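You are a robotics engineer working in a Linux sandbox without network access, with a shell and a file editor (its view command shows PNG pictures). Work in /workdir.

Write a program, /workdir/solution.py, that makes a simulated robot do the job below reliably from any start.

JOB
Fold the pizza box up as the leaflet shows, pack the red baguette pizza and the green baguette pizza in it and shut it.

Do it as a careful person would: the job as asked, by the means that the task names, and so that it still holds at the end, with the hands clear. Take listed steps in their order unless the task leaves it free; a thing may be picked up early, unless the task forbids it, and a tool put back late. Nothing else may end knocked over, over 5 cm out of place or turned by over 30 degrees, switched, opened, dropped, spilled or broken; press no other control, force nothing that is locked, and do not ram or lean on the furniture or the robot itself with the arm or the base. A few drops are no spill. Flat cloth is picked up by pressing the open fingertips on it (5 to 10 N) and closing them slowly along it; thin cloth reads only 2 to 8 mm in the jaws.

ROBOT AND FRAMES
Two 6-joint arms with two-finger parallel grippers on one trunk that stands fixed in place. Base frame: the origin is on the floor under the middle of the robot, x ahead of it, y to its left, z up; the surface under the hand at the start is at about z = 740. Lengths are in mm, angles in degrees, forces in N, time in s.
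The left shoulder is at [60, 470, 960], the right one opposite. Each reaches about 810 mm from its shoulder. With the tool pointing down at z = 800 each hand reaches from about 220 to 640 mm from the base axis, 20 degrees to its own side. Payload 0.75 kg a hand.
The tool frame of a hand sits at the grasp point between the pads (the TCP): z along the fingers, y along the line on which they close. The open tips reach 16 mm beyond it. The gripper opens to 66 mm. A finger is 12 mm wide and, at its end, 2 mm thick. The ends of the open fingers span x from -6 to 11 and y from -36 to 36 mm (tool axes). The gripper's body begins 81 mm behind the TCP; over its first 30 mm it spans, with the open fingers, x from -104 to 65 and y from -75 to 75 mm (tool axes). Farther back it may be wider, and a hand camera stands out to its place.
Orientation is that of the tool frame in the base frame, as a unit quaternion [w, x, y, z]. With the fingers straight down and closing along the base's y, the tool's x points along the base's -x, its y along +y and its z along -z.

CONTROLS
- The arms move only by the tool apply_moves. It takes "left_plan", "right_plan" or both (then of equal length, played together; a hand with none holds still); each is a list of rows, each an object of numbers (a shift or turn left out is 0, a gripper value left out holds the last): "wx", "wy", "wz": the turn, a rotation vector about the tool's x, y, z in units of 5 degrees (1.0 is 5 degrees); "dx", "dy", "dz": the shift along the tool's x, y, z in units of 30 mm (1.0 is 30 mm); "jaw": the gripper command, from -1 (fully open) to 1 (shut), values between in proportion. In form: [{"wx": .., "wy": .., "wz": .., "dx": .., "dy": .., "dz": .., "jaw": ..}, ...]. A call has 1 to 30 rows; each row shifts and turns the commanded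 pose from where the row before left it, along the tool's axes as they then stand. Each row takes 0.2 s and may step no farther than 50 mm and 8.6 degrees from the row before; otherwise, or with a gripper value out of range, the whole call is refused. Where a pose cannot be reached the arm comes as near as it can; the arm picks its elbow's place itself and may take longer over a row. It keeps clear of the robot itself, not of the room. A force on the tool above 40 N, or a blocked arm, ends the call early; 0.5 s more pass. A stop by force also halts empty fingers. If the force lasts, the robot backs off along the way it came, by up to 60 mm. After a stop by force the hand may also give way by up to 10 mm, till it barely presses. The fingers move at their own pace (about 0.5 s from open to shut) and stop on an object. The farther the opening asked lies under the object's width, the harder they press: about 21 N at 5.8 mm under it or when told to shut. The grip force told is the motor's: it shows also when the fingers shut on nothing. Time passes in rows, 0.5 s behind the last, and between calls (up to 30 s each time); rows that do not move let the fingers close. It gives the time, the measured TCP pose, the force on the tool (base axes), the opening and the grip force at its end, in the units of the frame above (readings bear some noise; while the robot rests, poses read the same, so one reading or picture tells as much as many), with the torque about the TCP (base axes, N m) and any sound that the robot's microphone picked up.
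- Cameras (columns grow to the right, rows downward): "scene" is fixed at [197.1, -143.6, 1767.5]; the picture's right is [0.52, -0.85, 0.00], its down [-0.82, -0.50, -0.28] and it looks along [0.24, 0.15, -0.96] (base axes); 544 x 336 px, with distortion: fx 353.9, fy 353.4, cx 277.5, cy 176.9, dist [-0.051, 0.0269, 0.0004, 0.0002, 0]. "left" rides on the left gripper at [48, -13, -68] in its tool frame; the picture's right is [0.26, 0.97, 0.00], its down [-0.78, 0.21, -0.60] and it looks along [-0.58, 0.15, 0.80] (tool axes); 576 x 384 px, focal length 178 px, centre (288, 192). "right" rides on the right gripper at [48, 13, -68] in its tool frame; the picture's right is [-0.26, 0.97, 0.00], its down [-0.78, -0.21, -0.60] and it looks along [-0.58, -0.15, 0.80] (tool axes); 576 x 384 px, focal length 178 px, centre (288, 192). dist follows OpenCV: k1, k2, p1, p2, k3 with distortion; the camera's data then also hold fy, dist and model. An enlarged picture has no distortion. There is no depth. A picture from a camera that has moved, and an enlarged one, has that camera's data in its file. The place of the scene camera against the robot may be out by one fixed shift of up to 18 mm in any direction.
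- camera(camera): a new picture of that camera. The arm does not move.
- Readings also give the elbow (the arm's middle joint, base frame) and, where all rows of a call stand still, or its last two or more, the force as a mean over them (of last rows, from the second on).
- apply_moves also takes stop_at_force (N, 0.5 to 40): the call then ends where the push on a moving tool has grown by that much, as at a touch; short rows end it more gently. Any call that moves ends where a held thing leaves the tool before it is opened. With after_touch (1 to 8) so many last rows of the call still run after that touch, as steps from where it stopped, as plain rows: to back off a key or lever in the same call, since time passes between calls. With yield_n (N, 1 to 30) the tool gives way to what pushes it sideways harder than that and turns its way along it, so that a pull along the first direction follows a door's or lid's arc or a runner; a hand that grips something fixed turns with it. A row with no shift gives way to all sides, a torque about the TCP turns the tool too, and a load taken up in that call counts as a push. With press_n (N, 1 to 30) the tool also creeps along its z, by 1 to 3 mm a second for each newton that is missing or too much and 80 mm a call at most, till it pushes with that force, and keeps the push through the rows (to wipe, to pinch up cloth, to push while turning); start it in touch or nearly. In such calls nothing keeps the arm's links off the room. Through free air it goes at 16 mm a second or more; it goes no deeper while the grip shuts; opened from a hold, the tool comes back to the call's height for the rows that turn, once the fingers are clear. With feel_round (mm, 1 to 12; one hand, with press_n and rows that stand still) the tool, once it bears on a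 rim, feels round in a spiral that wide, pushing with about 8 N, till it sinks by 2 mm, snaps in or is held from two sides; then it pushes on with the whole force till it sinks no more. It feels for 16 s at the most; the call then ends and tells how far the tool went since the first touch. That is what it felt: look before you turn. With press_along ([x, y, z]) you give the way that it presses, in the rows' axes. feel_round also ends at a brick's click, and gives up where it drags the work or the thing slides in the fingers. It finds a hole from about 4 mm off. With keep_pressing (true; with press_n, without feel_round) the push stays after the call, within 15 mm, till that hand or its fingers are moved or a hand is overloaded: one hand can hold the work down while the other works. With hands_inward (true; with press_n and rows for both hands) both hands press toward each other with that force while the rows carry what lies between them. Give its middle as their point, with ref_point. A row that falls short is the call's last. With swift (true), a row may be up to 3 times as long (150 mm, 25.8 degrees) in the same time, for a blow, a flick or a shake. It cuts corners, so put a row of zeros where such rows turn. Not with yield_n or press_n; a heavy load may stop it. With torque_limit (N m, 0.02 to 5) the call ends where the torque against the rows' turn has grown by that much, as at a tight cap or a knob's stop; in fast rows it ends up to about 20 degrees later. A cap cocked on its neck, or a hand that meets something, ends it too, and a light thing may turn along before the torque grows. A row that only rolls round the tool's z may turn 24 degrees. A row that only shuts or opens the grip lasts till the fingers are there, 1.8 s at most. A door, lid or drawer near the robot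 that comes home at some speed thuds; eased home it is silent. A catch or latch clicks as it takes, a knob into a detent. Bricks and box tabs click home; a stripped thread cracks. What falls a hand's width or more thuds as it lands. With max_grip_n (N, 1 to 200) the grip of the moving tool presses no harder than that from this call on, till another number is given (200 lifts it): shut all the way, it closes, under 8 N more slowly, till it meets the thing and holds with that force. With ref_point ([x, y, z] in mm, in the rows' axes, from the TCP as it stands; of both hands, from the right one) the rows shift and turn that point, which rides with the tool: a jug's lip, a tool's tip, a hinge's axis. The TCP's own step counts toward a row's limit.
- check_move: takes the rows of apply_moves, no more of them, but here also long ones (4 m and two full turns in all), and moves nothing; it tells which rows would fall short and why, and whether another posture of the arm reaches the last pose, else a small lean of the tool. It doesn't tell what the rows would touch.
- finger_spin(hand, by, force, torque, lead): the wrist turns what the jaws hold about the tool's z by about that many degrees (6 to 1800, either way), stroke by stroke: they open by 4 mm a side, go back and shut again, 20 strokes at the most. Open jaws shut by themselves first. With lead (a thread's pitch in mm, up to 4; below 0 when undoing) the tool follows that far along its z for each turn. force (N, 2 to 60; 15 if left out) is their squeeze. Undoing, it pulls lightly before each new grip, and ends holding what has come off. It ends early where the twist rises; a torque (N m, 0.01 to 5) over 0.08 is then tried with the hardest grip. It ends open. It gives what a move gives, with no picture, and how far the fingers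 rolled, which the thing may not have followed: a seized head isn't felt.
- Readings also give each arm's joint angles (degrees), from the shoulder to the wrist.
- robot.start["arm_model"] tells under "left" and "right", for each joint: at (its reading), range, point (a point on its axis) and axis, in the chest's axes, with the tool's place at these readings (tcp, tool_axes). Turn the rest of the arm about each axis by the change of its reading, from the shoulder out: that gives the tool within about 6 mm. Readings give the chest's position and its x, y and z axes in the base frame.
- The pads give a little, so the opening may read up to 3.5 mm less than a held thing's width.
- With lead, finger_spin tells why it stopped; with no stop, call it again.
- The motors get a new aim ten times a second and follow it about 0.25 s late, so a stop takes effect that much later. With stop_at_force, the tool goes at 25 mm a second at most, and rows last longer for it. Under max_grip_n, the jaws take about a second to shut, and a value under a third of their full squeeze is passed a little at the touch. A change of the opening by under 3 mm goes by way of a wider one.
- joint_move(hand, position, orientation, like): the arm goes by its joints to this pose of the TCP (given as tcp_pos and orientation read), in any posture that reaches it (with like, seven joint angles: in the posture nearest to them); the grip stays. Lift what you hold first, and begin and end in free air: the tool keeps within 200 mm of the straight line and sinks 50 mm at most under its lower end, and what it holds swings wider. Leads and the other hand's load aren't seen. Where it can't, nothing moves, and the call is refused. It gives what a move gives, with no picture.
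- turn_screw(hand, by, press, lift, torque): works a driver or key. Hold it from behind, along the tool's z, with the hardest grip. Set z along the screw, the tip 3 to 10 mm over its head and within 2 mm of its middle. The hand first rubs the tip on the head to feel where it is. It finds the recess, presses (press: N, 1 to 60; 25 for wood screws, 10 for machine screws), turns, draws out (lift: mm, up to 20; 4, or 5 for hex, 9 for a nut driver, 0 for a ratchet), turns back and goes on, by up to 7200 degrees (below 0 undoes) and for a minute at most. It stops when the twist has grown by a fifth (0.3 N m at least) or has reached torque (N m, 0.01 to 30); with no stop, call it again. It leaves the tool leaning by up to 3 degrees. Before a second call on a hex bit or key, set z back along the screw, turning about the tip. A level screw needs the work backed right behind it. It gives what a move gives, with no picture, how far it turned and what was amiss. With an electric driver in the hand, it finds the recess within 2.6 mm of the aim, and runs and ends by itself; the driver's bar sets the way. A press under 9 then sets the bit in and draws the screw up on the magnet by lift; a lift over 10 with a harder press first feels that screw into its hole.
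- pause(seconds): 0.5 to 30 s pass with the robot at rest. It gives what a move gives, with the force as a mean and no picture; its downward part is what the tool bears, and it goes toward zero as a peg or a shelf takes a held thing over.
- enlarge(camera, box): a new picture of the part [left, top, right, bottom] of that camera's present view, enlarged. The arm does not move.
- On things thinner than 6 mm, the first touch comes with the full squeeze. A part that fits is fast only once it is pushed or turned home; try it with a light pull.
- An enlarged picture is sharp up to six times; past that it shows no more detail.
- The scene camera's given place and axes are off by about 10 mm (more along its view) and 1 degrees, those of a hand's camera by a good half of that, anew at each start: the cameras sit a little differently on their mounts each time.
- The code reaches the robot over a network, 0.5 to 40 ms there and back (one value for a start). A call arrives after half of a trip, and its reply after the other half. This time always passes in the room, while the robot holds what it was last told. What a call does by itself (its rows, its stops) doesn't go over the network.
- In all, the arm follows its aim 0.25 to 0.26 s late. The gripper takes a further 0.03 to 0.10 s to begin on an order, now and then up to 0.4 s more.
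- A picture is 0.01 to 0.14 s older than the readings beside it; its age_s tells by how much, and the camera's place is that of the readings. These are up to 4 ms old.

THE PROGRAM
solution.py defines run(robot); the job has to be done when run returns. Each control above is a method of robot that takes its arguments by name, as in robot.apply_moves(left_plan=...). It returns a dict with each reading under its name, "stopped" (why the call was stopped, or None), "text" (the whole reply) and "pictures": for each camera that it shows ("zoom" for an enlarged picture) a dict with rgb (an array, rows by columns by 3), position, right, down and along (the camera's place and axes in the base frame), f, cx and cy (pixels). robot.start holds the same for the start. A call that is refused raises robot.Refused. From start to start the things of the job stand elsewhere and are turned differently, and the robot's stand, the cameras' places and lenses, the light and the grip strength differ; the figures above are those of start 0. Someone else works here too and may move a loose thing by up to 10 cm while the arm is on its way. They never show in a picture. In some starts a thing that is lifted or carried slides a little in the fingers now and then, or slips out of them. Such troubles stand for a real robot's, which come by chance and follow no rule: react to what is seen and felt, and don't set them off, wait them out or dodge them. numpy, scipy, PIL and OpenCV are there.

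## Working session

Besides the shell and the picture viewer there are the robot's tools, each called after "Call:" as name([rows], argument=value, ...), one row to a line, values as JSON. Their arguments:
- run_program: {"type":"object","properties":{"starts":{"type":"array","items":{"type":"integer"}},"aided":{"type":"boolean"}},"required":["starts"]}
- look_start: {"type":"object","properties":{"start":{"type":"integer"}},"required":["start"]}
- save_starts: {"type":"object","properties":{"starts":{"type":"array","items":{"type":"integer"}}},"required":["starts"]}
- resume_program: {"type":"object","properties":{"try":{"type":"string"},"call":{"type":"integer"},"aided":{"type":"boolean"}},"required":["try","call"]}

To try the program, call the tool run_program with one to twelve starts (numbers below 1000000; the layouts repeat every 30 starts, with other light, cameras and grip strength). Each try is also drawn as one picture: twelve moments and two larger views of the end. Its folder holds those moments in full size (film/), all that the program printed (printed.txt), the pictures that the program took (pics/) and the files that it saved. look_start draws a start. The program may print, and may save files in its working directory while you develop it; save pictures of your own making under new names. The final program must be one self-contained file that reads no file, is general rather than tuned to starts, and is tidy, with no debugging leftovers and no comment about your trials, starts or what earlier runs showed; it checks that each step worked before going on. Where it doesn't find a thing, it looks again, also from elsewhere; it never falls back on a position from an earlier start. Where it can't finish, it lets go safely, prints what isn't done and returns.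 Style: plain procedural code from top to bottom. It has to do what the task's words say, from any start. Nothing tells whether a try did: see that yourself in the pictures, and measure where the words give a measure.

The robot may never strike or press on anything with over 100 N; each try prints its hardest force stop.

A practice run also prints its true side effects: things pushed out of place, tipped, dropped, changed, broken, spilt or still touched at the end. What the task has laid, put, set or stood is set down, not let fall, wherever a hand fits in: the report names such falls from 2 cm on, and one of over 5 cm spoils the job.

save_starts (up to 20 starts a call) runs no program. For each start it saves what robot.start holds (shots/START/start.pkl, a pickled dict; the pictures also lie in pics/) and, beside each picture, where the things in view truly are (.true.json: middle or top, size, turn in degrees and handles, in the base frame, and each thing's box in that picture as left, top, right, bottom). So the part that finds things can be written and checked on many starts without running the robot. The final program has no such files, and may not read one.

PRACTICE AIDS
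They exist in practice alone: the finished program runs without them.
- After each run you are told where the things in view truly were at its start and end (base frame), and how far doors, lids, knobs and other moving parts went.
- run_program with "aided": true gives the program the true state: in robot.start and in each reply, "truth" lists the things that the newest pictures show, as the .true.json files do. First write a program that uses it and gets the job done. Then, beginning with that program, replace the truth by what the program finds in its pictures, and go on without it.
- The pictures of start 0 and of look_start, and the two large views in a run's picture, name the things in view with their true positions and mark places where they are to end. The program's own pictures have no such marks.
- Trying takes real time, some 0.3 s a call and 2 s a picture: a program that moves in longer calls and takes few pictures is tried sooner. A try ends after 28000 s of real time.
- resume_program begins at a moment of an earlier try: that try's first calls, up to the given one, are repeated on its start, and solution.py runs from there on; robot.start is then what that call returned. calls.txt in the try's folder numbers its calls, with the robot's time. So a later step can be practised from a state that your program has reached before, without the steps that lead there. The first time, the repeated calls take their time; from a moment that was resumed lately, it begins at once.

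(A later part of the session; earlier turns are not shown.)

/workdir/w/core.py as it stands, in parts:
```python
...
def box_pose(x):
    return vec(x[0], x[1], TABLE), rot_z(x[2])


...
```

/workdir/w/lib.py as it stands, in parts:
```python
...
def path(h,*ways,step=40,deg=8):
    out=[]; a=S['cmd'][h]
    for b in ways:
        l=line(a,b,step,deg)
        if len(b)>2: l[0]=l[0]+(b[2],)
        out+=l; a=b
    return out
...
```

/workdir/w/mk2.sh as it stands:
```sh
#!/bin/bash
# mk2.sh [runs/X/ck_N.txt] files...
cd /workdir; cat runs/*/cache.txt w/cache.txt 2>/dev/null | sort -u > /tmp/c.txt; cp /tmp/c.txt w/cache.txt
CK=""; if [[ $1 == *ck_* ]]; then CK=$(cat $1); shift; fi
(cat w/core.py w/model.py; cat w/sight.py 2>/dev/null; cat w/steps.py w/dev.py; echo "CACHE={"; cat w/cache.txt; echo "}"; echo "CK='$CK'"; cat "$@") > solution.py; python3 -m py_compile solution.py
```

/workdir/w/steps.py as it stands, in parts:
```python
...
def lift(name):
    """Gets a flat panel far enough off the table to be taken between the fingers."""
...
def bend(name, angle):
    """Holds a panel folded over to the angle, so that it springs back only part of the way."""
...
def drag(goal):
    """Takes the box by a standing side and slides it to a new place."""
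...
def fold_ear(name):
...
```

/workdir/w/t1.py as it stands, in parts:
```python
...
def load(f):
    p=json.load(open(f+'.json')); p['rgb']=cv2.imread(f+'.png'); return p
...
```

```bash
cd /workdir; cat w/steps.py
```

```text
# ---------------------------------------------------------------- working with force

def settle_on(h, pose, way_in):
    """Comes to a pose in free air from a short way off, and corrects what the soft arm lacks."""
    move(h, moved(pose, way_in))
    trim(h)
    move(h, pose, rows=2)
    trim(h)


def bear(h, *steps, **options):
    """Goes through steps of (pose, opening, push, rows), then learns how far the push was out."""
    a, way = ARM[h], None
    for pose, opening, push, rows in steps:
        way = line(h, pose, opening, push + a['extra'], rows, way)
    go(**{h: way}, **options)
    a['extra'] = np.clip(a['extra'] + 0.7 * (push + force(h)), -12, 12)


def follow(h, steps, each=2):
    """Goes through steps of (pose, opening, push), making up for the arm's lag after every few."""
    a = ARM[h]
    for i in range(0, len(steps), each):
        way = None
        for pose, opening, push in steps[i:i + each]:
            way = line(h, pose, opening, push, 2, way)
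        go(**{h: way})
        a['bias'] = np.clip(a['bias'] + 0.6 * (a['q'] - a['offset'] - motor_joints(h)), -3, 3)
        watch(h)


def watch(h, tag=''):
    pass


def dwell(seconds):
    S['reply'] = S['robot'].pause(seconds=seconds)


def relax(h):
    """Takes all push off the hand, where it stands."""
    ARM[h]['extra'] = np.zeros(3)
    move(h, true_pose(h), push=np.zeros(3), rows=2)


def holding_options(h):
    for u, v in product((-50, 0, 50), (-60, -20, 20, 60)):
        for lean, heading in [(0, 0)] + list(product((20, 35, 48), range(30, 181, 30))):
            for roll in (0, 90, 180, 270):
                R = rot_z(-SIGN[h] * heading) @ rot_y(lean) @ axes(-UP, rot_z(roll)[:, 1])
                pose = placed((box_point(u, v, CARD), np.eye(3)), np.zeros(3), R)
                yield h, lean / 25 + np.hypot(u, v) / 100, [(moved(pose, -R[:, 2] * 45), 0), (pose, 0)], None


def hold_for(options, moving, touched=()):
    """Picks one of a hand's options and pins the box's base to the table with the other hand, out of its way."""
    holders, best = {}, None
    for merit, option, swept, q in ranked(options, moving, touched)[:24]:
        if best and best[0] >= merit:
            break
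        h = other(option[0])
        if h not in holders:
            holders[h] = ranked(holding_options(h))
        for entry in holders[h]:
            if best and best[0] >= min(merit, entry[0]):
                break
            apart = gap(entry[2][-len(balls_now(h)):], swept)
            total = min(merit, entry[0], apart / 3)
            if apart > 8 and (best is None or total > best[0]):
                best = total, option, q, entry
    if best is None:
        raise Trouble(f'the hands cannot both get at the {moving[0]}')
    _, option, q, (_, (h, _, plan, _), _, hover) = best
    S['chosen'] = best[0]
    pose = plan[1][0]
    ARM[h]['tip'] = vec(1.5, 0, 16)
    travel(h, hover, 0)
    settle_on(h, moved(pose, UP * 4), -pose[1][:, 2] * 8)
    bear(h, (pose, None, -UP * 2, 2), (pose, None, -UP * 12, 2))
    bear(h, (pose, None, -UP * 22, 2))
    bear(h, (pose, None, -UP * 22, 1))
    watch(h, 'holds')
    return option, q


def stop_holding(h):
    relax(h)
    shift(h, UP * 6 - wanted(h)[1][:, 2] * 45)


# ---------------------------------------------------------------- creasing with one hand
# One finger pins the card behind the crease. The other grips the panel's cut edge, and the hand rolls back.

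LENGTH = {'side': 53.2, 'wing': 45.6, 'flap': 45.5, 'wall': 51.5}
LEVEL = -2.4        # the roll at which one fingertip is on the card and the other on the table


def straddle(frame, lean, flip, roll, opening, back=0, up=0):
    return placed(frame, vec(-back - 2.2, 0, CARD / 2 + up), jaws_along_x(roll, lean, flip), -flip * (opening / 2 + 2.2))


def pinch(frame, lean, flip, roll, out):
    return placed(frame, rot_y(-roll) @ vec(0, 0, out), jaws_along_x(roll, lean, flip))


def spring_back(angle):
    """Where a crease comes to rest after being held at an angle for some seconds."""
    return max(0.0, 0.6 * (angle - 6))


def length_of(name):
    return LENGTH[name.split()[-1]]


def spots_on(name, spots):
    """Both hands, and frames along a crease, each with the leans and flips that a hand may take there."""
    for h, along, lean, flip in product(HANDS, spots, (0, -15, 15, -28, 28), (1, -1)):
        yield h, abs(lean) / 6 + abs(along) / 40, (ride(crease_frame(name), (vec(0, along, 0), np.eye(3))), lean, flip)


def lifting_options(name):
    for (h, cost, spot), roll in product(spots_on(name, (0, -20, 20, -40, 40)), (48, 41, 34)):
        plan = [(straddle(*spot, LEVEL, 64, 4, 60), 64), (straddle(*spot, LEVEL, 64, 4), 64),
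                (straddle(*spot, roll, length_of(name) + 2, 4), length_of(name))]
        yield h, cost + (48 - roll) / 4, plan, (spot, roll)


def stroke(h, spot, roll, length, squeeze):
    """Grips the edge, rolls it up, holds it there for a while and lets it spring back."""
    opening, push = S['reply'][h + '_opening'], -UP * (0.7 * squeeze + 11) - spot[0][1][:, 0] * 0.35 * squeeze
    pose = lambda roll, opening: straddle(*spot, roll, opening, 4)
    bear(h, (pose(LEVEL, opening), None, push, 2))
    watch(h, 'press')
    bear(h, (pose(LEVEL, length + 2), 0, push, 8), max_grip_n=squeeze)
    watch(h, 'grip')
    for angle in (8, roll * 0.45, roll * 0.75, roll):
        opening = S['reply'][h + '_opening']
        if opening < length - 16:
            raise Trouble('the edge slipped out of the fingers')
        bear(h, (pose(angle, opening), None, push, 5))
        watch(h, angle)
    dwell(5)
    opening, wide, push = S['reply'][h + '_opening'], min(65.5, length + 9), -UP * 12
    bear(h, (pose(roll, opening), None, push, 1), (pose(roll, wide), None, push, 1), (pose(roll, wide), wide, push, 1),
         (pose(LEVEL, wide), None, push, 1), max_grip_n=200)
    watch(h, 'back')


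def lift(name):
    """Gets a flat panel far enough off the table to be taken between the fingers."""
    _, (h, _, _, (spot, roll)), _, hover = choose(lifting_options(name), family(name))
    length, opening = length_of(name), min(65.5, length_of(name) + 11)
    ARM[h]['tip'] = vec(1.5, -spot[2] * 27, 16)
    travel(h, hover, opening)
    pose = straddle(*spot, LEVEL, opening, 4)
    settle_on(h, moved(pose, UP * 3), UP * 5)
    bear(h, (pose, None, -UP * 2, 2), (pose, None, -UP * 13, 2))
    watch(h, f'landed {spot[1:]} {roll}')
    while S['fold'][name] < 33:
        stroke(h, spot, roll, length, 20 if S['fold'][name] < 12 else 13)
        S['fold'][name] = spring_back(S['fold'][name] + roll + 2)
    relax(h)
    shift(h, UP * 75)


# ---------------------------------------------------------------- holding a standing panel

def fork(spot, name, angle, depth):
    """The pose and the opening that have one finger at a leaning panel's edge and the other on its inner face."""
    opening = depth * abs(cos(angle)) / sin(angle) + 3
    point = vec(length_of(name) * cos(angle) - depth * cos(angle) / sin(angle) / 2, 0, length_of(name) * sin(angle) - depth)
    return placed(spot[0], point, jaws_along_x(0, *spot[1:])), opening


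def depth_of(name):
    return min(25, length_of(name) * sin(S['fold'][name]) - 3)


def grab_plan(spot, name):
    pose = fork(spot, name, S['fold'][name], depth_of(name))[0]
    return [(moved(pose, UP * 50), 66), (pose, 66), (pinch(*spot, 0, length_of(name) - 25), 0)]


def grab(h, spot, name, hover):
    """Closes the fingers on a panel, which stands it upright. Gives the spot anew and the fingertips' height on it."""
    rest, depth = S['fold'][name], depth_of(name)
    pose, opening = fork(spot, name, rest, depth)
    ARM[h]['tip'] = vec(1.5, 0, 16)
    travel(h, hover, min(66, opening + 28))
    settle_on(h, pose, UP * (depth + 8))
    for angle in np.arange(rest + 6, 84, 14):
        pose, opening = fork(spot, name, angle, depth + (angle - rest) / 25)
        move(h, pose, opening=opening, rows=2)
        watch(h, angle)
    for _ in range(6):
        move(h, true_pose(h), opening=0, push=-UP * 4, rows=5, max_grip_n=32)
        watch(h, 'shut')
        if S['reply'][h + '_opening'] < 4:
            break
    if not 0.8 < S['reply'][h + '_opening'] < 8:
        raise Trouble(f'the fingers did not shut on the {name}')
    relax(h)
    drift = wanted(h)[0] - pinch(*spot, 0, 0)[0]
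    return (moved(spot[0], drift * vec(1, 1, 0)), *spot[1:]), drift[2]


def let_go(h, name, outward):
    aside = outward * max(0, length_of(name) * cos(S['fold'][name]) - 26)
    shift(h, aside, opening=66, push=np.zeros(3), rows=4, max_grip_n=200)
    shift(h, UP * 55)


def bending_options(name, angle):
    for h, cost, spot in spots_on(name, (0, -20, 20, -40, 40)):
        yield h, cost, grab_plan(spot, name) + [(pinch(*spot, min(angle - 90, 48), 25), 0)], spot


def bend(name, angle):
    """Holds a panel folded over to the angle, so that it springs back only part of the way."""
    _, (h, _, _, spot), _, hover = choose(bending_options(name, angle), family(name))
    spot, out = grab(h, spot, name, hover)
    top = min(angle - 90, np.degrees(np.arctan2(out + 85, 76)))
    for part in (0.5, 0.9, 1):
        move(h, pinch(*spot, top * (part - 0.2), out), pinch(*spot, top * part, out), push=-UP * 5)
        trim(h) if part < 1 else dwell(9)
        watch(h, f'roll {top * part:.0f}')
    move(h, pinch(*spot, top / 2, out), pinch(*spot, 0, out))
    S['fold'][name] = max(S['fold'][name], spring_back(90 + top))
    let_go(h, name, spot[0][1][:, 0])


def drag_options(goal):
    for name in ('near side', 'far side'):
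        for h, cost, spot in spots_on(name, (0, -40, 40)) if S['fold'][name] > 50 else ():
            plan = grab_plan(spot, name)
            there = ride(goal, ride(inverse(S['box']), plan[-1][0]))
            yield h, cost, plan + [(there, 0), (moved(there, UP * 55), 66)], (spot, name)


def drag(goal):
    """Takes the box by a standing side and slides it to a new place."""
    _, (h, _, _, (spot, name)), _, hover = choose(drag_options(goal), list(PANELS))
    there = ride(goal, ride(inverse(S['box']), pinch(*spot, 0, grab(h, spot, name, hover)[1])))
    size = max(np.linalg.norm(there[0] - wanted(h)[0]) / 10, np.linalg.norm(turn_of(wanted(h)[1].T @ there[1])) / 2)
    move(h, moved(wanted(h), UP * 3), moved(there, UP * 3), rows=2 + int(size / 2))
    trim(h)
    move(h, there, rows=2)
    S['box'] = goal
    let_go(h, name, np.zeros(3))


# ---------------------------------------------------------------- ears

EAR_PATH = [(42, -26), (42, -14), (42, -2), (40, 13), (32, 28), (18, 40), (1, 44), (-15, 42), (-26, 36), (-34, 28), (-38, 22)]


def ear_steps(name, lean, slant, flip):
    """The outer fingertip sweeps the ear round, low down, so that the side hardly gives way."""
    side = PANELS[name][0]
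    out, inward = box_dir(*PANELS[name][2], 0), -box_dir(*PANELS[side][2], 0)
    tool = axes(-(UP * cos(slant) + inward * sin(slant)) * cos(lean) - out * sin(lean),
                (inward * cos(slant) - UP * sin(slant)) * flip)
    corner = box_point(PANELS[side][1][0], PANELS[name][1][1], 17), np.eye(3)
    steps = []
    for (x, n), (x0, n0) in zip(EAR_PATH, EAR_PATH[:1] + EAR_PATH):
        push = 3 * unit(out * (x - x0) + inward * (n - n0)) if n > -10 else np.zeros(3)
        steps.append((placed(corner, out * x + inward * n, tool, -flip * 31), 62, push))
    return steps


def ear_options(name):
    for h, lean, slant, flip in product(HANDS, (10, 22, 32, 42), (-14, -7, 0, 7), (1, -1)):
        steps = ear_steps(name, lean, slant, flip)
        plan = [(moved(steps[0][0], UP * 55), 62)] + [step[:2] for step in steps[::2]]
        yield h, abs(lean - 25) / 10 + abs(slant + 11) / 4, plan + [(moved(steps[-1][0], UP * 65), 62)], steps


def fold_ear(name):
    (h, _, plan, steps), hover = hold_for(ear_options(name), [name], [PANELS[name][0]])
    ARM[h]['tip'] = vec(1.5, 0, 16)
    travel(h, hover, 62)
    settle_on(h, steps[0][0], UP * 45)
    follow(h, steps[1:])
    dwell(6)
    watch(h, 'held')
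    move(h, steps[-4][0], moved(steps[-5][0], UP * 65), push=np.zeros(3), rows=3)
    S['fold'][name] = 85
    stop_holding(other(h))


# ---------------------------------------------------------------- the front wall

FRONT = ('front wall', 'wall top', 'inner wall')
FRONT_PATH = [  # the three folds, the hand's slant, and its push
    (48, 0, 36, 32, 0), (53, 0, 50, 32, 1), (64, 2, 58, 32, 2), (75, 4, 65, 32, 3), (85, 7, 73, 32, 4),
    (90, 12, 80, 30, 6), (90, 22, 86, 24, 8), (90, 36, 88, 17, 9), (90, 50, 88, 10, 9), (90, 65, 88, 4, 9), (90, 78, 88, 0, 9)]


def raising_steps(frame, lean, flip):
    """The outer finger slides under the lifted edge, swings the front wall up and lets it sink back."""
    pose = lambda x, z: placed(frame, vec(x, 0, z), jaws_along_x(-40, lean, flip), flip * 33)
    steps = [(pose(x, 0), 66, -frame[1][:, 0] * push) for x, push in ((85, 0), (66, 1), (55, 6))]
    for a in range(8, 95, 12):
        steps.append((pose(47 * cos(a) + 2, 47 * sin(a)), 66, frame[1] @ vec(-sin(max(a, 45)), 0, cos(max(a, 45))) * 8))
    return steps + [(pose(x, z), 66, np.zeros(3)) for x, z in ((25, 42), (50, 30), (75, 50), (90, 105))]


def wall_steps(frame, lean, flip):
    """The inner finger pushes the panels up, over and down. The outer one stays in front of the wall."""
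    pose = lambda point, slant, opening: placed(frame, point, jaws_along_x(-slant, lean, flip), -flip * opening / 2)
    steps = []
    for wall, top, inner, slant, push in FRONT_PATH:
        R = rot_y(-wall - top - inner)
        point = rot_y(-wall) @ vec(53.5, 0, 0) + rot_y(-wall - top) @ vec(6.6, 0, 0) + R @ vec(32, 0, -2)
        opening = 0 if wall < 50 else min(66, (np.interp(wall + top, (60, 112), (70, 2)) - point[0]) / cos(slant))
        steps.append((pose(point, slant, opening), opening, frame[1] @ R[:, 2] * push))
    return steps + [(pose(vec(-8, 0, 18), 0, 9.4), 0, np.zeros(3))]


def wall_options():
    for h, along, lean, flip in product(HANDS, (0, -18, 18), (0, -15, 15, -30, 30), (1, -1)):
        frame = ride(crease_frame('front wall'), (vec(0, along, 0), np.eye(3)))
        first, second = raising_steps(frame, lean, flip), wall_steps(frame, lean, flip)
        plan = [(moved(first[0][0], box_dir(0, -25, 60)), 66)] + [step[:2] for step in first[::3] + second[::2]]
        yield h, abs(lean) / 10 + abs(along) / 15, plan, (first, second)


def fold_front():
    (h, _, _, (first, second)), hover = hold_for(wall_options(), FRONT, ['near front ear', 'far front ear'])
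    ARM[h]['tip'] = vec(1.5, 0, 16)
    travel(h, hover, 66)
    settle_on(h, moved(first[0][0], UP * 3), box_dir(0, -6, 6))
    follow(h, first[1:-4], each=2)
    dwell(4)
    follow(h, first[-4:], each=4)
    move(h, moved(second[0][0], box_dir(0, -12, 25)), opening=0)
    settle_on(h, second[0][0], box_dir(0, -8, 5))
    follow(h, second[1:], each=1)
    move(h, wanted(h), rows=3)
    watch(h, 'squeezed')
    move(h, wanted(h), opening=30, rows=3)
    shift(h, UP * 70, rows=5)
    S['fold'].update(dict.fromkeys(FRONT + ('near side', 'far side'), 90))
    stop_holding(other(h))
```

```bash
cd /workdir; cat w/e22.py; cat w/cache.txt; cat w/feas.py; cat w/tile.py; cat w/lg.py
```

```text
def dwell(name,top,times):
    (h, _, _, (frame, R)), hover = hold_for(flattening_options(name), family(name))
    ARM[h]['tip'] = vec(1.5, 0, 16)
    travel(h, hover, 0)
    pose, normal = lambda a: flattening_pose(frame, R, a), lambda a: frame[1] @ vec(-sin(a), 0, cos(a))
    settle_on(h, pose(45), UP * 20)
    for t in times:
        ARM[h]['bias']*=0
        D['watch']=0
        follow(h, [(pose(a), 0, normal(a) * (a - 45) / 11) for a in range(60, top+1, 15)], each=3)
        D['watch']=2
        watch(h,'in')
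        for k in range(0,t,30): S['reply']=S['robot'].pause(seconds=min(30,t-k))
        watch(h,f'after {t}')
        move(h, pose(105), pose(75), pose(45),push=np.zeros(3))
        watch(h,'out')
        S['reply']=S['robot'].pause(seconds=20)
        watch(h,'later')
    shift(h,UP*50); stop_holding(other(h))
STEPS=[('',None,0)]*3+[('flat far',lambda:dwell('far side',135,[0,5,15,40,90]),2)]
(277.9, 81.2, 1052.7):[378.644, 114.392, -8.909, -1.548, 0.42, -0.4, 2.647, -1.519, 1.378, 59.784, 472.022, 960.634, 47.436, -11.981, -58.107, -31.298, -23.756, 72.591, -1.238, -0.483, -0.158, 2.904, 1.754, -4.271, 60.304, -471.332, 958.145, 44.724, 13.577, -66.595, -25.742, -33.039, 100.825],
(313.6, 164.1, 1073.9):[379.42, 92.844, 1.066, -0.811, 0.091, 0.171, 0.481, -1.062, 0.377, 59.78, 470.989, 961.663, 41.553, -12.714, -63.433, -30.532, -24.248, 72.241, -1.149, -0.247, 0.192, 1.855, 2.071, 1.135, 60.157, -471.303, 959.287, 47.351, 8.244, -67.492, -26.086, -33.097, 100.903],
(332.5, 120.2, 987.7):[369.43, 79.838, 24.871, 0.382, -0.077, -0.131, -2.628, -0.848, 0.247, 59.969, 471.279, 960.3, 43.694, -4.055, -62.169, -31.431, -24.741, 72.295, -1.187, -0.226, 0.385, 1.961, 0.5, -1.262, 60.017, -471.717, 960.837, 47.785, 9.612, -68.038, -26.086, -33.761, 100.649],
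# which plans exist at a box pose: feas.py x y yaw ...
import sys,time; exec(open('/workdir/w/core.py').read()+open('/workdir/w/model.py').read()+open('/workdir/w/steps.py').read())
np.set_printoptions(precision=1,suppress=True,linewidth=200)
S.update(fold=dict.fromkeys(PANELS,0.),reply={'left_opening':66,'right_opening':66},things=np.array([(625+.58*z,y,740+z,30) for y in range(-30,420,40) for z in range(0,270,35)]))
for h in HANDS: ARM[h]=dict(root=shoulder(h),q=np.zeros(6))
for h in HANDS: ARM[h]['q']=park_joints(h)
class Done(Exception): pass
def travel(h,q,o): raise Done(h)
def one(opts,*m):
    r=ranked(opts,*m); return f"{r[0][1][0][0]}{r[0][0]:.0f}" if r else '--'
def two(opts,*m):
    try: hold_for(opts,*m)
    except Done as e: return f"{other(str(e))[0]}{S['chosen']:.0f}"
    except Trouble: return '--'+one(opts,*m)
def cr(n):
    a=one(lifting_options(n),family(n)); S['fold'][n]=38
    return a+'/'+one(bending_options(n,90 if n=='inner wall' else 145),family(n))
def feas(x):
    S['box']=box_pose(x); F=S['fold']=dict.fromkeys(PANELS,0.); o=[]
    for n in ('far side','near side'): o.append(n[0]+'s:'+cr(n)); F[n]=84
    for n in ('far back ear','near back ear','far front ear','near front ear'): o.append(n[0]+n.split()[1][0]+':'+two(list(ear_options(n)),[n],[PANELS[n][0]])); F[n]=88
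    o.append('edge:'+cr('inner wall')); F['inner wall']=43
    o.append('wall:'+two(list(wall_options()),FRONT,['near front ear','far front ear']))
    F.update({'front wall':90,'wall top':90,'inner wall':90,'near side':88,'far side':88})
    for n in ('far wing','near wing','flap'): o.append(n[:3]+':'+cr(n)); F[n]=60
    print(x,*o,flush=True)
if __name__=='__main__':
    a=list(map(float,sys.argv[1:]))
    for i in range(0,len(a),3): t=time.time(); feas(a[i:i+3])
    print(time.time()-t)
import sys,cv2,numpy as np
# tile.py out ncol scale files...
out,nc,sc=sys.argv[1],int(sys.argv[2]),float(sys.argv[3])
ims=[cv2.imread(f) for f in sys.argv[4:]]
h=max(i.shape[0] for i in ims); w=max(i.shape[1] for i in ims)
o=[]
for f,i in zip(sys.argv[4:],ims):
    c=np.zeros((h,w,3),np.uint8); c[:i.shape[0],:i.shape[1]]=i
    c=cv2.resize(c,None,fx=sc,fy=sc,interpolation=cv2.INTER_CUBIC if sc>1 else cv2.INTER_AREA)
    cv2.putText(c,f.split('/')[-1][:-4],(3,12),0,0.4,(0,255,255),1); o.append(c)
while len(o)%nc: o.append(np.zeros_like(o[0]))
cv2.imwrite(out,np.vstack([np.hstack(o[i:i+nc]) for i in range(0,len(o),nc)]))
import pickle,sys,numpy as np
sys.path.insert(0,'w'); import core as c
np.set_printoptions(precision=1,suppress=True,linewidth=200)
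L=pickle.load(open(sys.argv[1]+'/log.pkl','rb')); a,b=int(sys.argv[2]),int(sys.argv[3])
for i,(arm,r,box) in list(enumerate(L))[a:b]:
    R=box[1] if box else np.eye(3)
    print(i,r['time_s'],*[f"{h[0]} want{-arm[h][1]@R} got{np.array(r[h+'_ft_force'])@R} o{r[h+'_opening']} g{r[h+'_finger_force']} p{(np.array(r[h+'_tcp_pos'])-box[0])@R if box else ''}" for h in (sys.argv[4:] or('left','right'))],r['stopped'] or '')
```

View /workdir/start0/pics/000_scene.png

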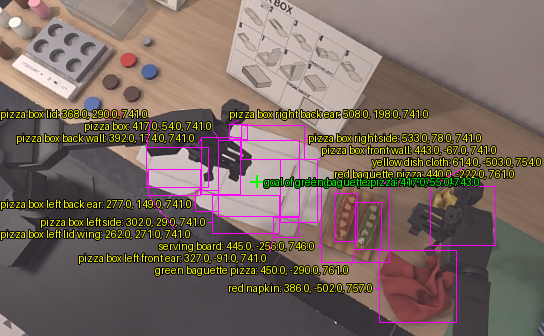

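```bash
cd /workdir; cat > w/e23.py <<'EOF'
STEPS=[('lift far',lambda:lift('far side'),1),('bend far',lambda:bend('far side',145),1),
('drag',lambda:drag(box_pose((398,110,0))),0),
('lift near',lambda:lift('near side'),0),('bend near',lambda:bend('near side',145),0),
('fbe',lambda:fold_ear('far back ear'),0),('nbe',lambda:fold_ear('near back ear'),0),
('ffe',lambda:fold_ear('far front ear'),0),('nfe',lambda:fold_ear('near front ear'),0),
('str far',lambda:bend('far side',90),1),('str near',lambda:bend('near side',90),0),
('drag',lambda:drag(box_pose((382,98,0))),0),
('lift I',lambda:lift('inner wall'),1),('bend I',lambda:bend('inner wall',90),1)]
EOF
w/mk2.sh w/e23.py
```

```text
(no output)
```

Call:
run_program(starts=[22], aided=true)

```text
start 22: the program ran to its end; ended at 134 s after 76 calls; force stops 0; side effects: pizza box left side is still touched; picture: runs/053_start22/film.png
truly, at the start (base frame, mm): pizza box middle [382.0, 96.0, 741.0], turned 2.0 degrees; red baguette pizza middle [612.0, -184.0, 761.0], turned -52.0 degrees; pizza box inside top [382.0, 98.0, 743.0], turned 2.0 degrees; green baguette pizza middle [573.0, -129.0, 761.0], turned -57.0 degrees; pizza box left back ear middle [260.0, 215.0, 741.0], turned to 0.0 degrees (shut 90.0, open 0.0); pizza box left side middle [264.0, 92.0, 741.0], turned to -0.0 degrees (shut 90.0, open 0.0); pizza box back wall middle [378.0, 219.0, 741.0], turned to -0.0 degrees (shut 90.0, open 0.0); pizza box left lid wing middle [267.0, 337.0, 741.0], turned to 0.0 degrees (shut 90.0, open 0.0); pizza box lid middle [375.0, 337.0, 741.0], turned to 0.0 degrees (shut 90.0, open 0.0); pizza box right back ear middle [496.0, 222.0, 741.0], turned to 0.0 degrees (shut 90.0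, open 0.0); pizza box right side middle [500.0, 99.0, 741.0], turned to 0.0 degrees (shut 90.0, open 0.0); pizza box left front ear middle [267.0, -30.0, 741.0], turned to -0.0 degrees (shut 90.0, open 0.0); pizza box front wall middle [385.0, -27.0, 741.0], turned to -0.0 degrees (shut 90.0, open 0.0); pizza box wall top middle [386.0, -57.0, 741.0], turned to -0.0 degrees (shut 90.0, open 0.0); pizza box right lid wing middle [483.0, 344.0, 741.0], turned to 0.0 degrees (shut 90.0, open 0.0); pizza box inner wall middle [387.0, -87.0, 741.0], turned to -0.0 degrees (shut 90.0, open 0.0)
truly, at the end (base frame, mm): pizza box middle [401.0, 121.0, 741.0], turned 0.0 degrees; red baguette pizza middle [612.0, -184.0, 761.0], turned -52.0 degrees; pizza box inside top [401.0, 122.0, 743.0], turned 0.0 degrees; green baguette pizza middle [573.0, -129.0, 761.0], turned -57.0 degrees; pizza box left side middle [283.0, 121.0, 744.0], turned to 5.1 degrees (shut 90.0, open 0.0); pizza box left front ear middle [282.0, -1.0, 744.0], turned to 0.9 degrees (shut 90.0, open 0.0); pizza box left back ear middle [284.0, 244.0, 744.0], turned to 0.9 degrees (shut 90.0, open 0.0); pizza box front wall middle [400.0, -3.0, 742.0], turned to 0.7 degrees (shut 90.0, open 0.0); pizza box back wall middle [402.0, 244.0, 742.0], turned to 0.1 degrees (shut 90.0, open 0.0); pizza box wall top middle [400.0, -32.0, 742.0], turned to 0.1 degrees (shut 90.0, open 0.0); pizza box right side middle [498.0, 120.0, 768.0], turned to 77.2 degrees (shut 90.0, open 0.0); pizza box inner wall middle [400.0, -62.0, 743.0], turned to 0.0 degrees (shut 90.0, open 0.0); pizza box right front ear middle [497.0, -2.0, 767.0], turned to 0.0 degrees (shut 90.0, open 0.0); pizza box right back ear middle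 [499.0, 243.0, 767.0], turned to 0.2 degrees (shut 90.0, open 0.0); pizza box left lid wing middle [294.0, 366.0, 742.0], turned to 0.8 degrees (shut 90.0, open 0.0); red napkin middle [386.0, -402.0, 757.0], its own corners [[403.0, -472.0, 741.0], [484.0, -377.0, 764.0], [423.0, -279.0, 741.0], [307.0, -412.0, 741.0]], 34% lying open
truly, parts that move: pizza box left back ear turns from 90 (shut) to 0 (open) degrees: 0 at the start, 0 to 2 on the way, 0.9 at the end; pizza box left side turns from 90 (shut) to 0 (open) degrees: -0 at the start, -0 to 12.7 on the way, 5.1 at the end; pizza box back wall turns from 90 (shut) to 0 (open) degrees: -0 at the start, -1.3 to 1.1 on the way, 0.1 at the end; pizza box left lid wing turns from 90 (shut) to 0 (open) degrees: 0 at the start, 0 to 0.8 on the way, 0.8 at the end; pizza box lid turns from 90 (shut) to 0 (open) degrees: 0 at the start, -0.4 to 0.1 on the way, -0 at the end; pizza box right back ear turns from 90 (shut) to 0 (open) degrees: 0 at the start, 0 to 0.2 on the way, 0.2 at the end; pizza box right side turns from 90 (shut) to 0 (open) degrees: 0 at the start, 0 to 131.4 on the way, 77.2 at the end; pizza box left front ear turns from 90 (shut) to 0 (open) degrees: -0 at the start, -0 to 1.3 on the way, 0.9 at the end
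delta [-2.6 -3.2  0. ]
LOOK start 5 [382, 96, 741] 2.0 
  [ck step 0 call 6]
  l landed (0, 1) 48 91,41,3 e 1,0,0 f -3,0,19 o 66,0 
  l press 91,41,3 e 2,0,0 f -1,6,23 o 66,0 
  l grip 86,42,3 e 2,-2,0 f 11,-3,22 o 52,18 
  l 8 83,42,3 e 3,-3,0 f 10,-2,24 o 51,16 
  l 22 83,42,3 e 3,-2,0 f 7,-2,25 o 50,18 
  l 36 83,42,3 e 2,-2,1 f 3,3,28 o 50,18 
  l 48 82,42,3 e 3,-2,0 f 2,5,31 o 50,18 
  l back 86,42,3 e 5,-2,0 f -2,0,12 o 63,0 
  l press 86,42,4 e 5,-2,-1 f 1,2,20 o 63,1 
  l grip 81,43,3 e 7,-3,0 f 9,-3,16 o 44,11 
  l 8 77,44,3 e 5,-3,0 f 9,-2,19 o 44,13 
  l 22 77,43,2 e 6,-3,0 f 3,0,22 o 44,13 
  l 36 77,43,1 e 6,-3,0 f -1,2,25 o 44,11 
  l 48 77,42,0 e 6,-2,1 f -1,6,26 o 43,12 
  l back 83,44,4 e 8,-3,-1 f -2,0,10 o 62,0 
LOOK lift far 30 [369, 98, 741] 2.0 
  [ck step 1 call 31]
  l 48 115,1,13 e 1,-1,3 f 0,0,0 o 26,3 
  l 62 113,2,20 e -4,-2,3 f 4,-4,0 o 18,4 
   STOP 65.7 stopped in row 2 (left hand): the held thing left the tool; the commanded pose is now the 
  l 76 109,0,33 e -8,0,-6 f 4,-4,-1 o 11,4 
  l shut 114,0,39 e -5,0,-6 f -1,1,0 o 4,6 
  l shut 122,-1,49 e -8,0,-10 f -3,2,0 o 4,6 
  l shut 129,-1,56 e -7,0,-7 f 1,-1,-1 o 4,7 
  l shut 135,0,62 e -5,-1,-6 f -2,1,-1 o 4,6 
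  l shut 140,1,69 e -5,-1,-7 f -2,0,0 o 4,6 
  l shut 146,2,75 e -5,-2,-6 f -1,2,-1 o 4,6 
  l roll 28 117,4,67 e -6,-1,-1 f 3,-3,-2 o 4,6 
  l roll 50 90,2,53 e -1,1,-4 f 0,-1,2 o 4,7 
  l roll 55 84,4,41 e 1,-1,3 f 0,0,1 o 4,6 
LOOK bend far 54 [426, 106, 742] 2.0 
  [ck step 2 call 55]
LOOK drag 66 [402, 118, 741] 0.0 
  [ck step 3 call 67]
EXC Trouble('the edge slipped out of the fingers') [('<lambda>', 1191), ('lift', 900), ('stroke', 879)]
[401, 121, 741] 0.0 ns=5 fs=77
```

```bash
cd /workdir; python3 - <<'EOF'
import pickle,sys,numpy as np
sys.path.insert(0,'w'); import core as c
np.set_printoptions(precision=1,suppress=True,linewidth=200)
L=pickle.load(open('runs/053_start22/log.pkl','rb'))
for i,(arm,r,box) in enumerate(L):
    if r['stopped']: print(i,r['text'])
print(len(L))
EOF
python3 w/lg.py runs/053_start22 50 70; cat runs/053_start22/calls.txt | tail -30
```

```text
27 time_s: 65.7
left_tcp_pos: [475.0, 105.6, 781.5]
left_orientation: [-0.01, 0.68, 0.733, -0.004]
left_ft_force: [-3.3, 2.2, 0.3]
left_wrist_torque: [0.0, 0.06, 0.0]
left_opening: 13.9
left_finger_force: 2.1
left_joint angles: [41.2, 53.6, 0.0, 57.7, 0.4, 69.9, -44.8]
left_elbow: [267.2, 287.7, 1091.8]
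right_tcp_pos: [335.7, -430.6, 1002.4]
right_orientation: [0.023, -0.024, 0.999, -0.015]
right_ft_force: [-0.4, -0.7, 0.5]
right_wrist_torque: [-0.01, 0.03, 0.02]
right_opening: 66.0
right_finger_force: 0.1
right_joint angles: [9.7, -15.6, 0.0, 117.7, -2.2, 75.5, 7.4]
right_elbow: [36.8, -475.5, 1265.2]
left joints allow a turn about the tool's z of: [130.0, -220.0]
chest position: [0.1, 0.1, 960.0]
chest axes: [[1.0, 0.0, 0.0], [0.0, 1.0, 0.0], [0.0, 0.0, 1.0]]
stopped in row 2 (left hand): the held thing left the tool; the commanded pose is now the measured one
61
50 113.1 l want[0. 0. 0.] got[ 0.  -0.9  0.1] o65.6 g0.1 p[96.1 47.4 43.8] r want[0. 0. 0.] got[ 0.   0.2 -0.6] o66.0 g0.1 p[ -59.7 -538.1  266. ] 
51 114.2 l want[0. 0. 0.] got[ 0.2 -0.1 -1. ] o65.6 g0.0 p[89.3 43.  97.6] r want[0. 0. 0.] got[ 0.3 -0.5  1.4] o66.0 g0.0 p[ -59.7 -538.1  266.1] 
52 118.2 l want[0. 0. 0.] got[1.8 0.9 0.9] o65.6 g0.1 p[-69.8 320.1 262.8] r want[0. 0. 0.] got[-0.9  0.3  0.3] o66.0 g0.0 p[ -59.7 -538.   266.1] 
53 123.5 l want[0. 0. 0.] got[-0.9  3.6  0.9] o65.6 g0.0 p[-112.8    0.5   84.8] r want[0. 0. 0.] got[0.7 0.2 0.2] o66.0 g0.1 p[ -61.1 -542.8  266.2] 
54 124.4 l want[0. 0. 0.] got[ 0.3 -0.8  1.1] o65.6 g0.1 p[-112.8   -0.2   32.7] r want[0. 0. 0.] got[ 0.9 -0.4 -0.6] o66.0 g0.0 p[ -61.  -542.7  266.2] 
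55 125.3 l want[0. 0. 0.] got[-0.3 -0.1  0.3] o65.6 g0.1 p[-117.6    5.3   18.9] r want[0. 0. 0.] got[-0.4  0.3  0.5] o66.0 g0.1 p[ -61.  -542.7  266.2] 
56 126.6 l want[ 0.  0. 13.] got[-1.2  0.6 16.8] o65.6 g0.1 p[-117.1    5.1   17.3] r want[0. 0. 0.] got[-0.5  0.   0.3] o66.0 g0.0 p[ -61.  -542.7  266.2] 
57 127.5 l want[-6.2 -0.4 22.3] got[-4.9  0.1 23.3] o64.9 g0.1 p[-116.6    5.1   17.2] r want[0. 0. 0.] got[ 0.2 -0.1  0.3] o66.0 g0.1 p[ -61.  -542.7  266.2] 
58 130.2 l want[-7.6 -0.5 23.5] got[-10.7   2.7  25.5] o55.7 g18.0 p[-112.5    4.8   17.9] r want[0. 0. 0.] got[ 0.5 -0.1 -0.5] o66.0 g0.1 p[ -61.  -542.7  266.2] 
59 131.7 l want[-5.  -2.4 23.2] got[-7.1  0.6 23.3] o55.3 g17.6 p[-109.9    4.2   22.9] r want[0. 0. 0.] got[ 0.5  0.  -0.6] o66.0 g0.0 p[ -61.  -542.7  266.2] 
60 133.7 l want[-5.  -2.8 24.4] got[-2.7 -2.2 16.7] o26.4 g0.1 p[-98.7   7.   24.5] r want[0. 0. 0.] got[ 0.4 -0.3  0.9] o66.0 g0.1 p[ -61.  -542.7  266.3] 
47 79.4 s apply_moves
48 80.9 s apply_moves
49 90.4 s pause
50 93.1 s apply_moves
51 94.4 s apply_moves
52 95.4 s apply_moves
53 99.3 s apply_moves
54 99.3 s enlarge
55 100.3 s pause
56 104.3 s apply_moves
57 105.0 s apply_moves
58 106.0 s apply_moves
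59 107.5 s apply_moves
60 108.4 s apply_moves
61 110.1 s apply_moves
62 111.0 s apply_moves
63 113.1 s apply_moves
64 114.2 s apply_moves
65 118.2 s apply_moves
66 118.2 s enlarge
67 119.2 s pause
68 123.5 s apply_moves
69 124.4 s apply_moves
70 125.3 s apply_moves
71 126.6 s apply_moves
72 127.5 s apply_moves
73 130.2 s apply_moves
74 131.7 s apply_moves
75 133.7 s apply_moves
76 133.7 s enlarge
```

View /workdir/runs/053_start22/film.png

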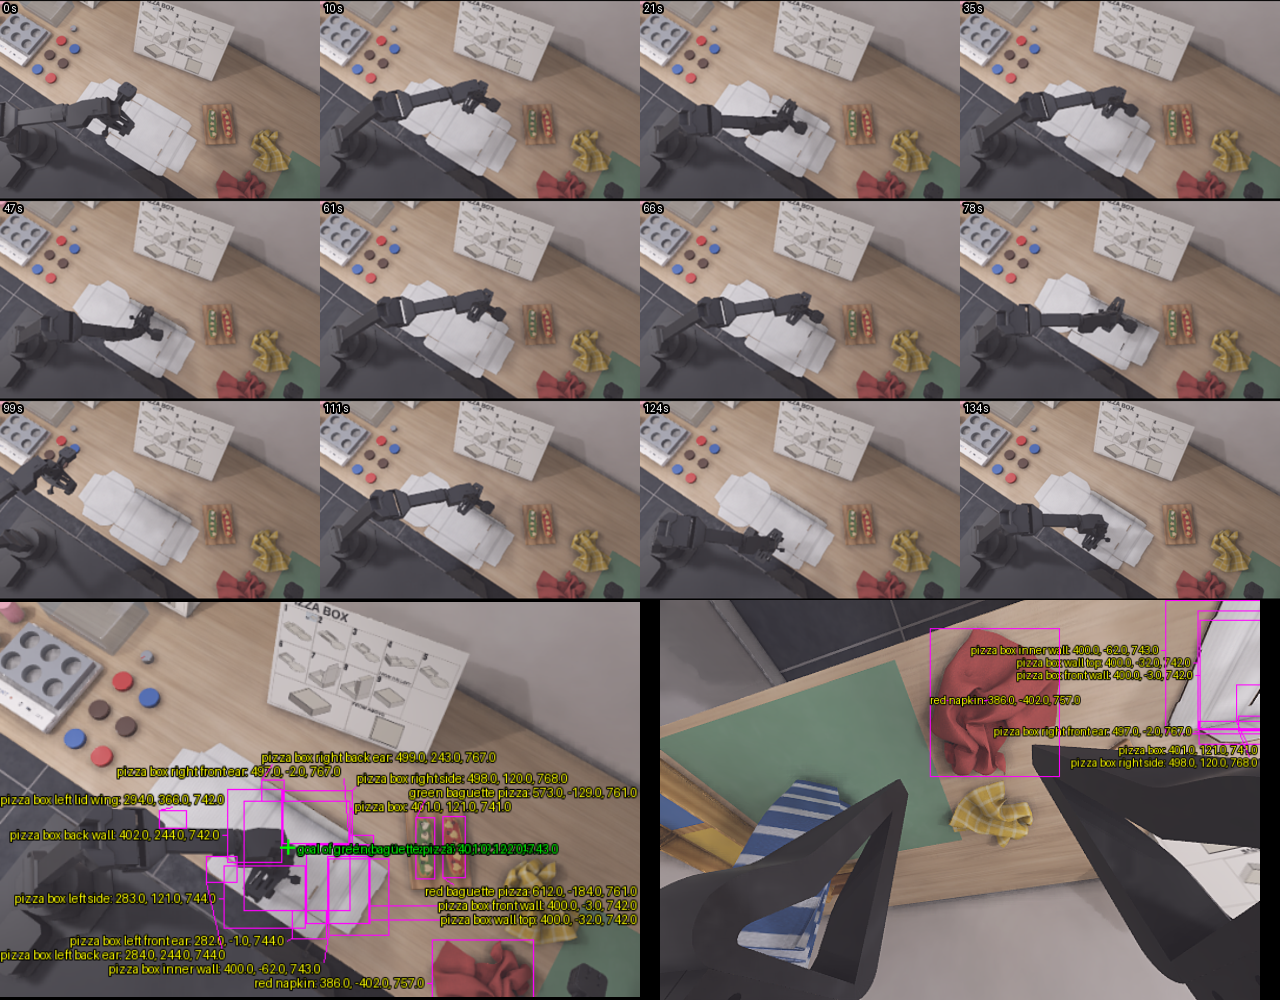

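```bash
cd /workdir; grep -h "shut" runs/04[0-9]_start22/printed.txt | head -30; python3 - <<'EOF'
import pickle,sys,numpy as np
sys.path.insert(0,'w'); import core as c
np.set_printoptions(precision=2,suppress=True,linewidth=200)
L=pickle.load(open('runs/053_start22/log.pkl','rb'))
for i,(arm,r,box) in enumerate(L):
    if i in list(range(3,11))+list(range(24,34))+list(range(55,61)):
        print(i,r['time_s'],np.array(r['left_ft_force']),np.array(r['left_wrist_torque']),r['left_opening'],r['left_finger_force'],r['left_tcp_pos'],r['right_tcp_pos'], arm['left'][3][0].round(1))
EOF
```

```text
   l shut [108, 52, 27] e [1, 2, -8] f [-6, 2, 8] o 11.7 25.2 
   l shut [106, 52, 28] e [2, 0, -1] f [-3, 1, 5] o 9.8 21.7 
   l shut [105, 52, 30] e [1, 0, -1] f [-2, 2, 4] o 8.7 18.2 
   l shut [104, 53, 31] e [1, -1, -1] f [-2, 2, 1] o 7.3 13.7 
   l shut [104, 54, 32] e [0, -1, -1] f [-3, 2, 1] o 6.5 11.8 
   l shut [106, 59, 33] e [-2, -4, -1] f [-4, 2, 1] o 2.8 26.0 
   l shut [-102, 39, 23] e [-8, 2, -6] f [2, 2, 8] o 2.8 25.3 
  l shut 1,-169,10 e -2,1,-1 f -4,5,5 o 2,26 T=4 I=86
  l shut 7,-166,13 e -3,0,-2 f 1,1,3 o 4,4 T=7 I=76
3 11.7 [-0.1  1.2  0.6] [ 0.03 -0.03 -0.01] 66.1 0.1 [499.5, 140.3, 758.6] [336.5, -431.1, 1002.0] [502.9 139.8 765.6]
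4 13.1 [-2.6  0.1 18.6] [ 0.05  0.35 -0.05] 66.1 0.0 [499.0, 140.8, 757.8] [336.4, -431.0, 1002.0] [497.1 146.  745.8]
5 13.9 [-0.9  5.7 22.9] [ 0.04 -0.78  0.18] 66.1 0.0 [499.1, 140.9, 757.9] [336.4, -431.0, 1002.0] [477.2 134.8 732.8]
6 16.3 [11.5 -2.8 22.4] [-0.02  0.02  0.01] 51.5 17.5 [494.0, 142.4, 757.8] [336.2, -431.0, 1001.9] [461.8 137.1 732.5]
7 17.8 [10.5 -2.  24. ] [ 0.01  0.66 -0.04] 51.1 15.8 [488.3, 143.0, 761.7] [336.2, -431.1, 1002.0] [458.3 139.7 735.4]
8 19.8 [ 7.5 -1.3 25.3] [ 0.11  0.64 -0.12] 50.3 18.5 [484.0, 143.6, 766.7] [336.1, -431.1, 1002.0] [456.5 142.3 740. ]
9 21.3 [ 2.6  3.4 27.8] [ 0.15  0.61 -0.15] 50.0 18.4 [478.8, 143.9, 770.9] [336.0, -431.0, 1002.0] [452.7 139.5 745.3]
10 22.8 [ 2.   5.2 30.8] [ 0.17  0.42 -0.09] 49.9 17.5 [473.4, 143.6, 774.1] [336.0, -431.0, 1002.0] [443.5 143.1 736.6]
24 62.7 [ 0.7 -1.1 -0.2] [0.   0.03 0.04] 59.1 0.1 [485.3, 102.1, 768.5] [335.7, -430.6, 1002.3] [489.4 102.  774.3]
25 63.6 [0.4 0.  0.2] [-0.05  0.02 -0.01] 26.1 2.9 [483.6, 103.6, 769.2] [335.7, -430.6, 1002.4] [490.6 100.7 788.8]
26 64.5 [ 4.5 -3.7 -0.1] [ 0.02  0.1  -0.03] 17.7 4.0 [482.3, 104.4, 775.7] [335.7, -430.6, 1002.4] [485.  100.  795.4]
27 65.7 [-3.3  2.2  0.3] [0.   0.06 0.  ] 13.9 2.1 [475.0, 105.6, 781.5] [335.7, -430.6, 1002.4] [476.3  99.6 799.1]
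28 66.4 [ 3.9 -3.5 -0.8] [ 0.09  0.15 -0.08] 10.6 4.4 [477.6, 102.1, 788.9] [336.0, -429.8, 1002.6] [476.3  99.6 799.1]
29 67.9 [-0.9  0.7  0.1] [ 0.1   0.19 -0.04] 4.2 6.1 [483.0, 102.4, 794.9] [336.3, -429.6, 1002.9] [487.8 103.  803. ]
30 69.4 [-3.   2.   0.5] [ 0.02  0.1  -0.03] 4.1 6.5 [490.5, 102.3, 805.1] [336.5, -429.6, 1003.2] [492.9 103.8 808.3]
31 70.9 [ 0.7 -1.4 -1. ] [ 0.14  0.21 -0.04] 4.1 6.6 [497.5, 103.0, 812.2] [336.7, -429.5, 1003.4] [500.5 103.8 820.4]
32 72.4 [-2.2  1.1 -0.7] [0.07 0.17 0.  ] 4.1 6.2 [502.9, 103.9, 818.4] [336.9, -429.4, 1003.6] [507.3 104.8 827.4]
33 74.0 [-2.3  0.  -0.1] [0.01 0.15 0.02] 4.1 6.0 [508.1, 104.9, 825.1] [337.0, -429.2, 1003.9] [511.8 106.2 830.4]
55 125.3 [-0.3 -0.1  0.3] [ 0.02 -0.01  0.01] 65.6 0.1 [281.8, 120.1, 758.9] [338.4, -427.9, 1006.2] [277.6 123.4 755. ]
56 126.6 [-1.2  0.6 16.8] [-0.06 -0.51 -0.06] 65.6 0.1 [282.3, 119.9, 757.3] [338.4, -427.9, 1006.2] [272.3 131.6 741.6]
57 127.5 [-4.9  0.1 23.3] [-0.03 -0.7  -0.03] 64.9 0.1 [282.8, 119.9, 757.2] [338.4, -427.9, 1006.2] [280.8 141.4 736.4]
58 130.2 [-10.7   2.7  25.5] [-0.1  -0.67 -0.01] 55.7 18.0 [286.9, 119.6, 757.9] [338.4, -427.9, 1006.2] [294.1 140.4 737.7]
59 131.7 [-7.1  0.6 23.3] [ 0.02 -0.72 -0.01] 55.3 17.6 [289.5, 119.0, 762.9] [338.4, -427.9, 1006.2] [293.4 139.2 742.6]
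60 133.7 [-2.7 -2.2 16.7] [-0.07 -0.09 -0.01] 26.4 0.1 [300.7, 121.8, 764.5] [338.4, -427.9, 1006.3] [301.9 138.5 748.1]
```

```bash
cd /workdir; for r in 040 041 044 048 052; do echo $r; grep -n "max_grip_n" runs/${r}_start22/solution.py | cut -c1-170; grep -h "shut" runs/${r}_start22/printed.txt | tail -3; done
```

```text
040
857:    bear(h, (pose(LEVEL, length + 2), 0, push, 8), max_grip_n=squeeze)
869:    bear(h, (pose(roll, opening), opening, -UP * 12, 2), (pose(LEVEL, opening), None, -UP * 12, 1), max_grip_n=200)
041
856:    bear(h, (pose(LEVEL, length + 2), 0, push, 8), max_grip_n=squeeze)
868:    bear(h, (pose(roll, opening), opening, -UP * 12, 2), (pose(LEVEL, opening), None, -UP * 12, 1), max_grip_n=200)
   l shut [104, 54, 32] e [0, -1, -1] f [-3, 2, 1] o 6.5 11.8 
   l shut [106, 59, 33] e [-2, -4, -1] f [-4, 2, 1] o 2.8 26.0 
   l shut [-102, 39, 23] e [-8, 2, -6] f [2, 2, 8] o 2.8 25.3 
044
855:    bear(h, (pose(LEVEL, length + 2), 0, push, 8), max_grip_n=squeeze)
867:    bear(h, (pose(roll, opening), opening, -UP * 12, 2), (pose(LEVEL, opening), None, -UP * 12, 1), max_grip_n=200)
898:        move(h, true_pose(h), opening=0, push=-UP * 4, rows=4, max_grip_n=32)
914:    move(h, pose(-12, out), opening=40, rows=3, max_grip_n=200)
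048
871:    bear(h, (pose(LEVEL, length + 2), 0, push, 8), max_grip_n=squeeze)
884:         (pose(LEVEL, wide), None, push, 1), max_grip_n=200)
915:        move(h, true_pose(h), opening=0, push=-UP * 4, rows=4, max_grip_n=32)
931:    move(h, moved(pose(0, out), aside), opening=66, push=np.zeros(3), rows=4, max_grip_n=200)
052
871:    bear(h, (pose(LEVEL, length + 2), 0, push, 8), max_grip_n=squeeze)
884:         (pose(LEVEL, wide), None, push, 1), max_grip_n=200)
915:        move(h, true_pose(h), opening=0, push=-UP * 4, rows=4, max_grip_n=32)
931:    move(h, moved(pose(0, out), aside), opening=66, push=np.zeros(3), rows=4, max_grip_n=200)
```

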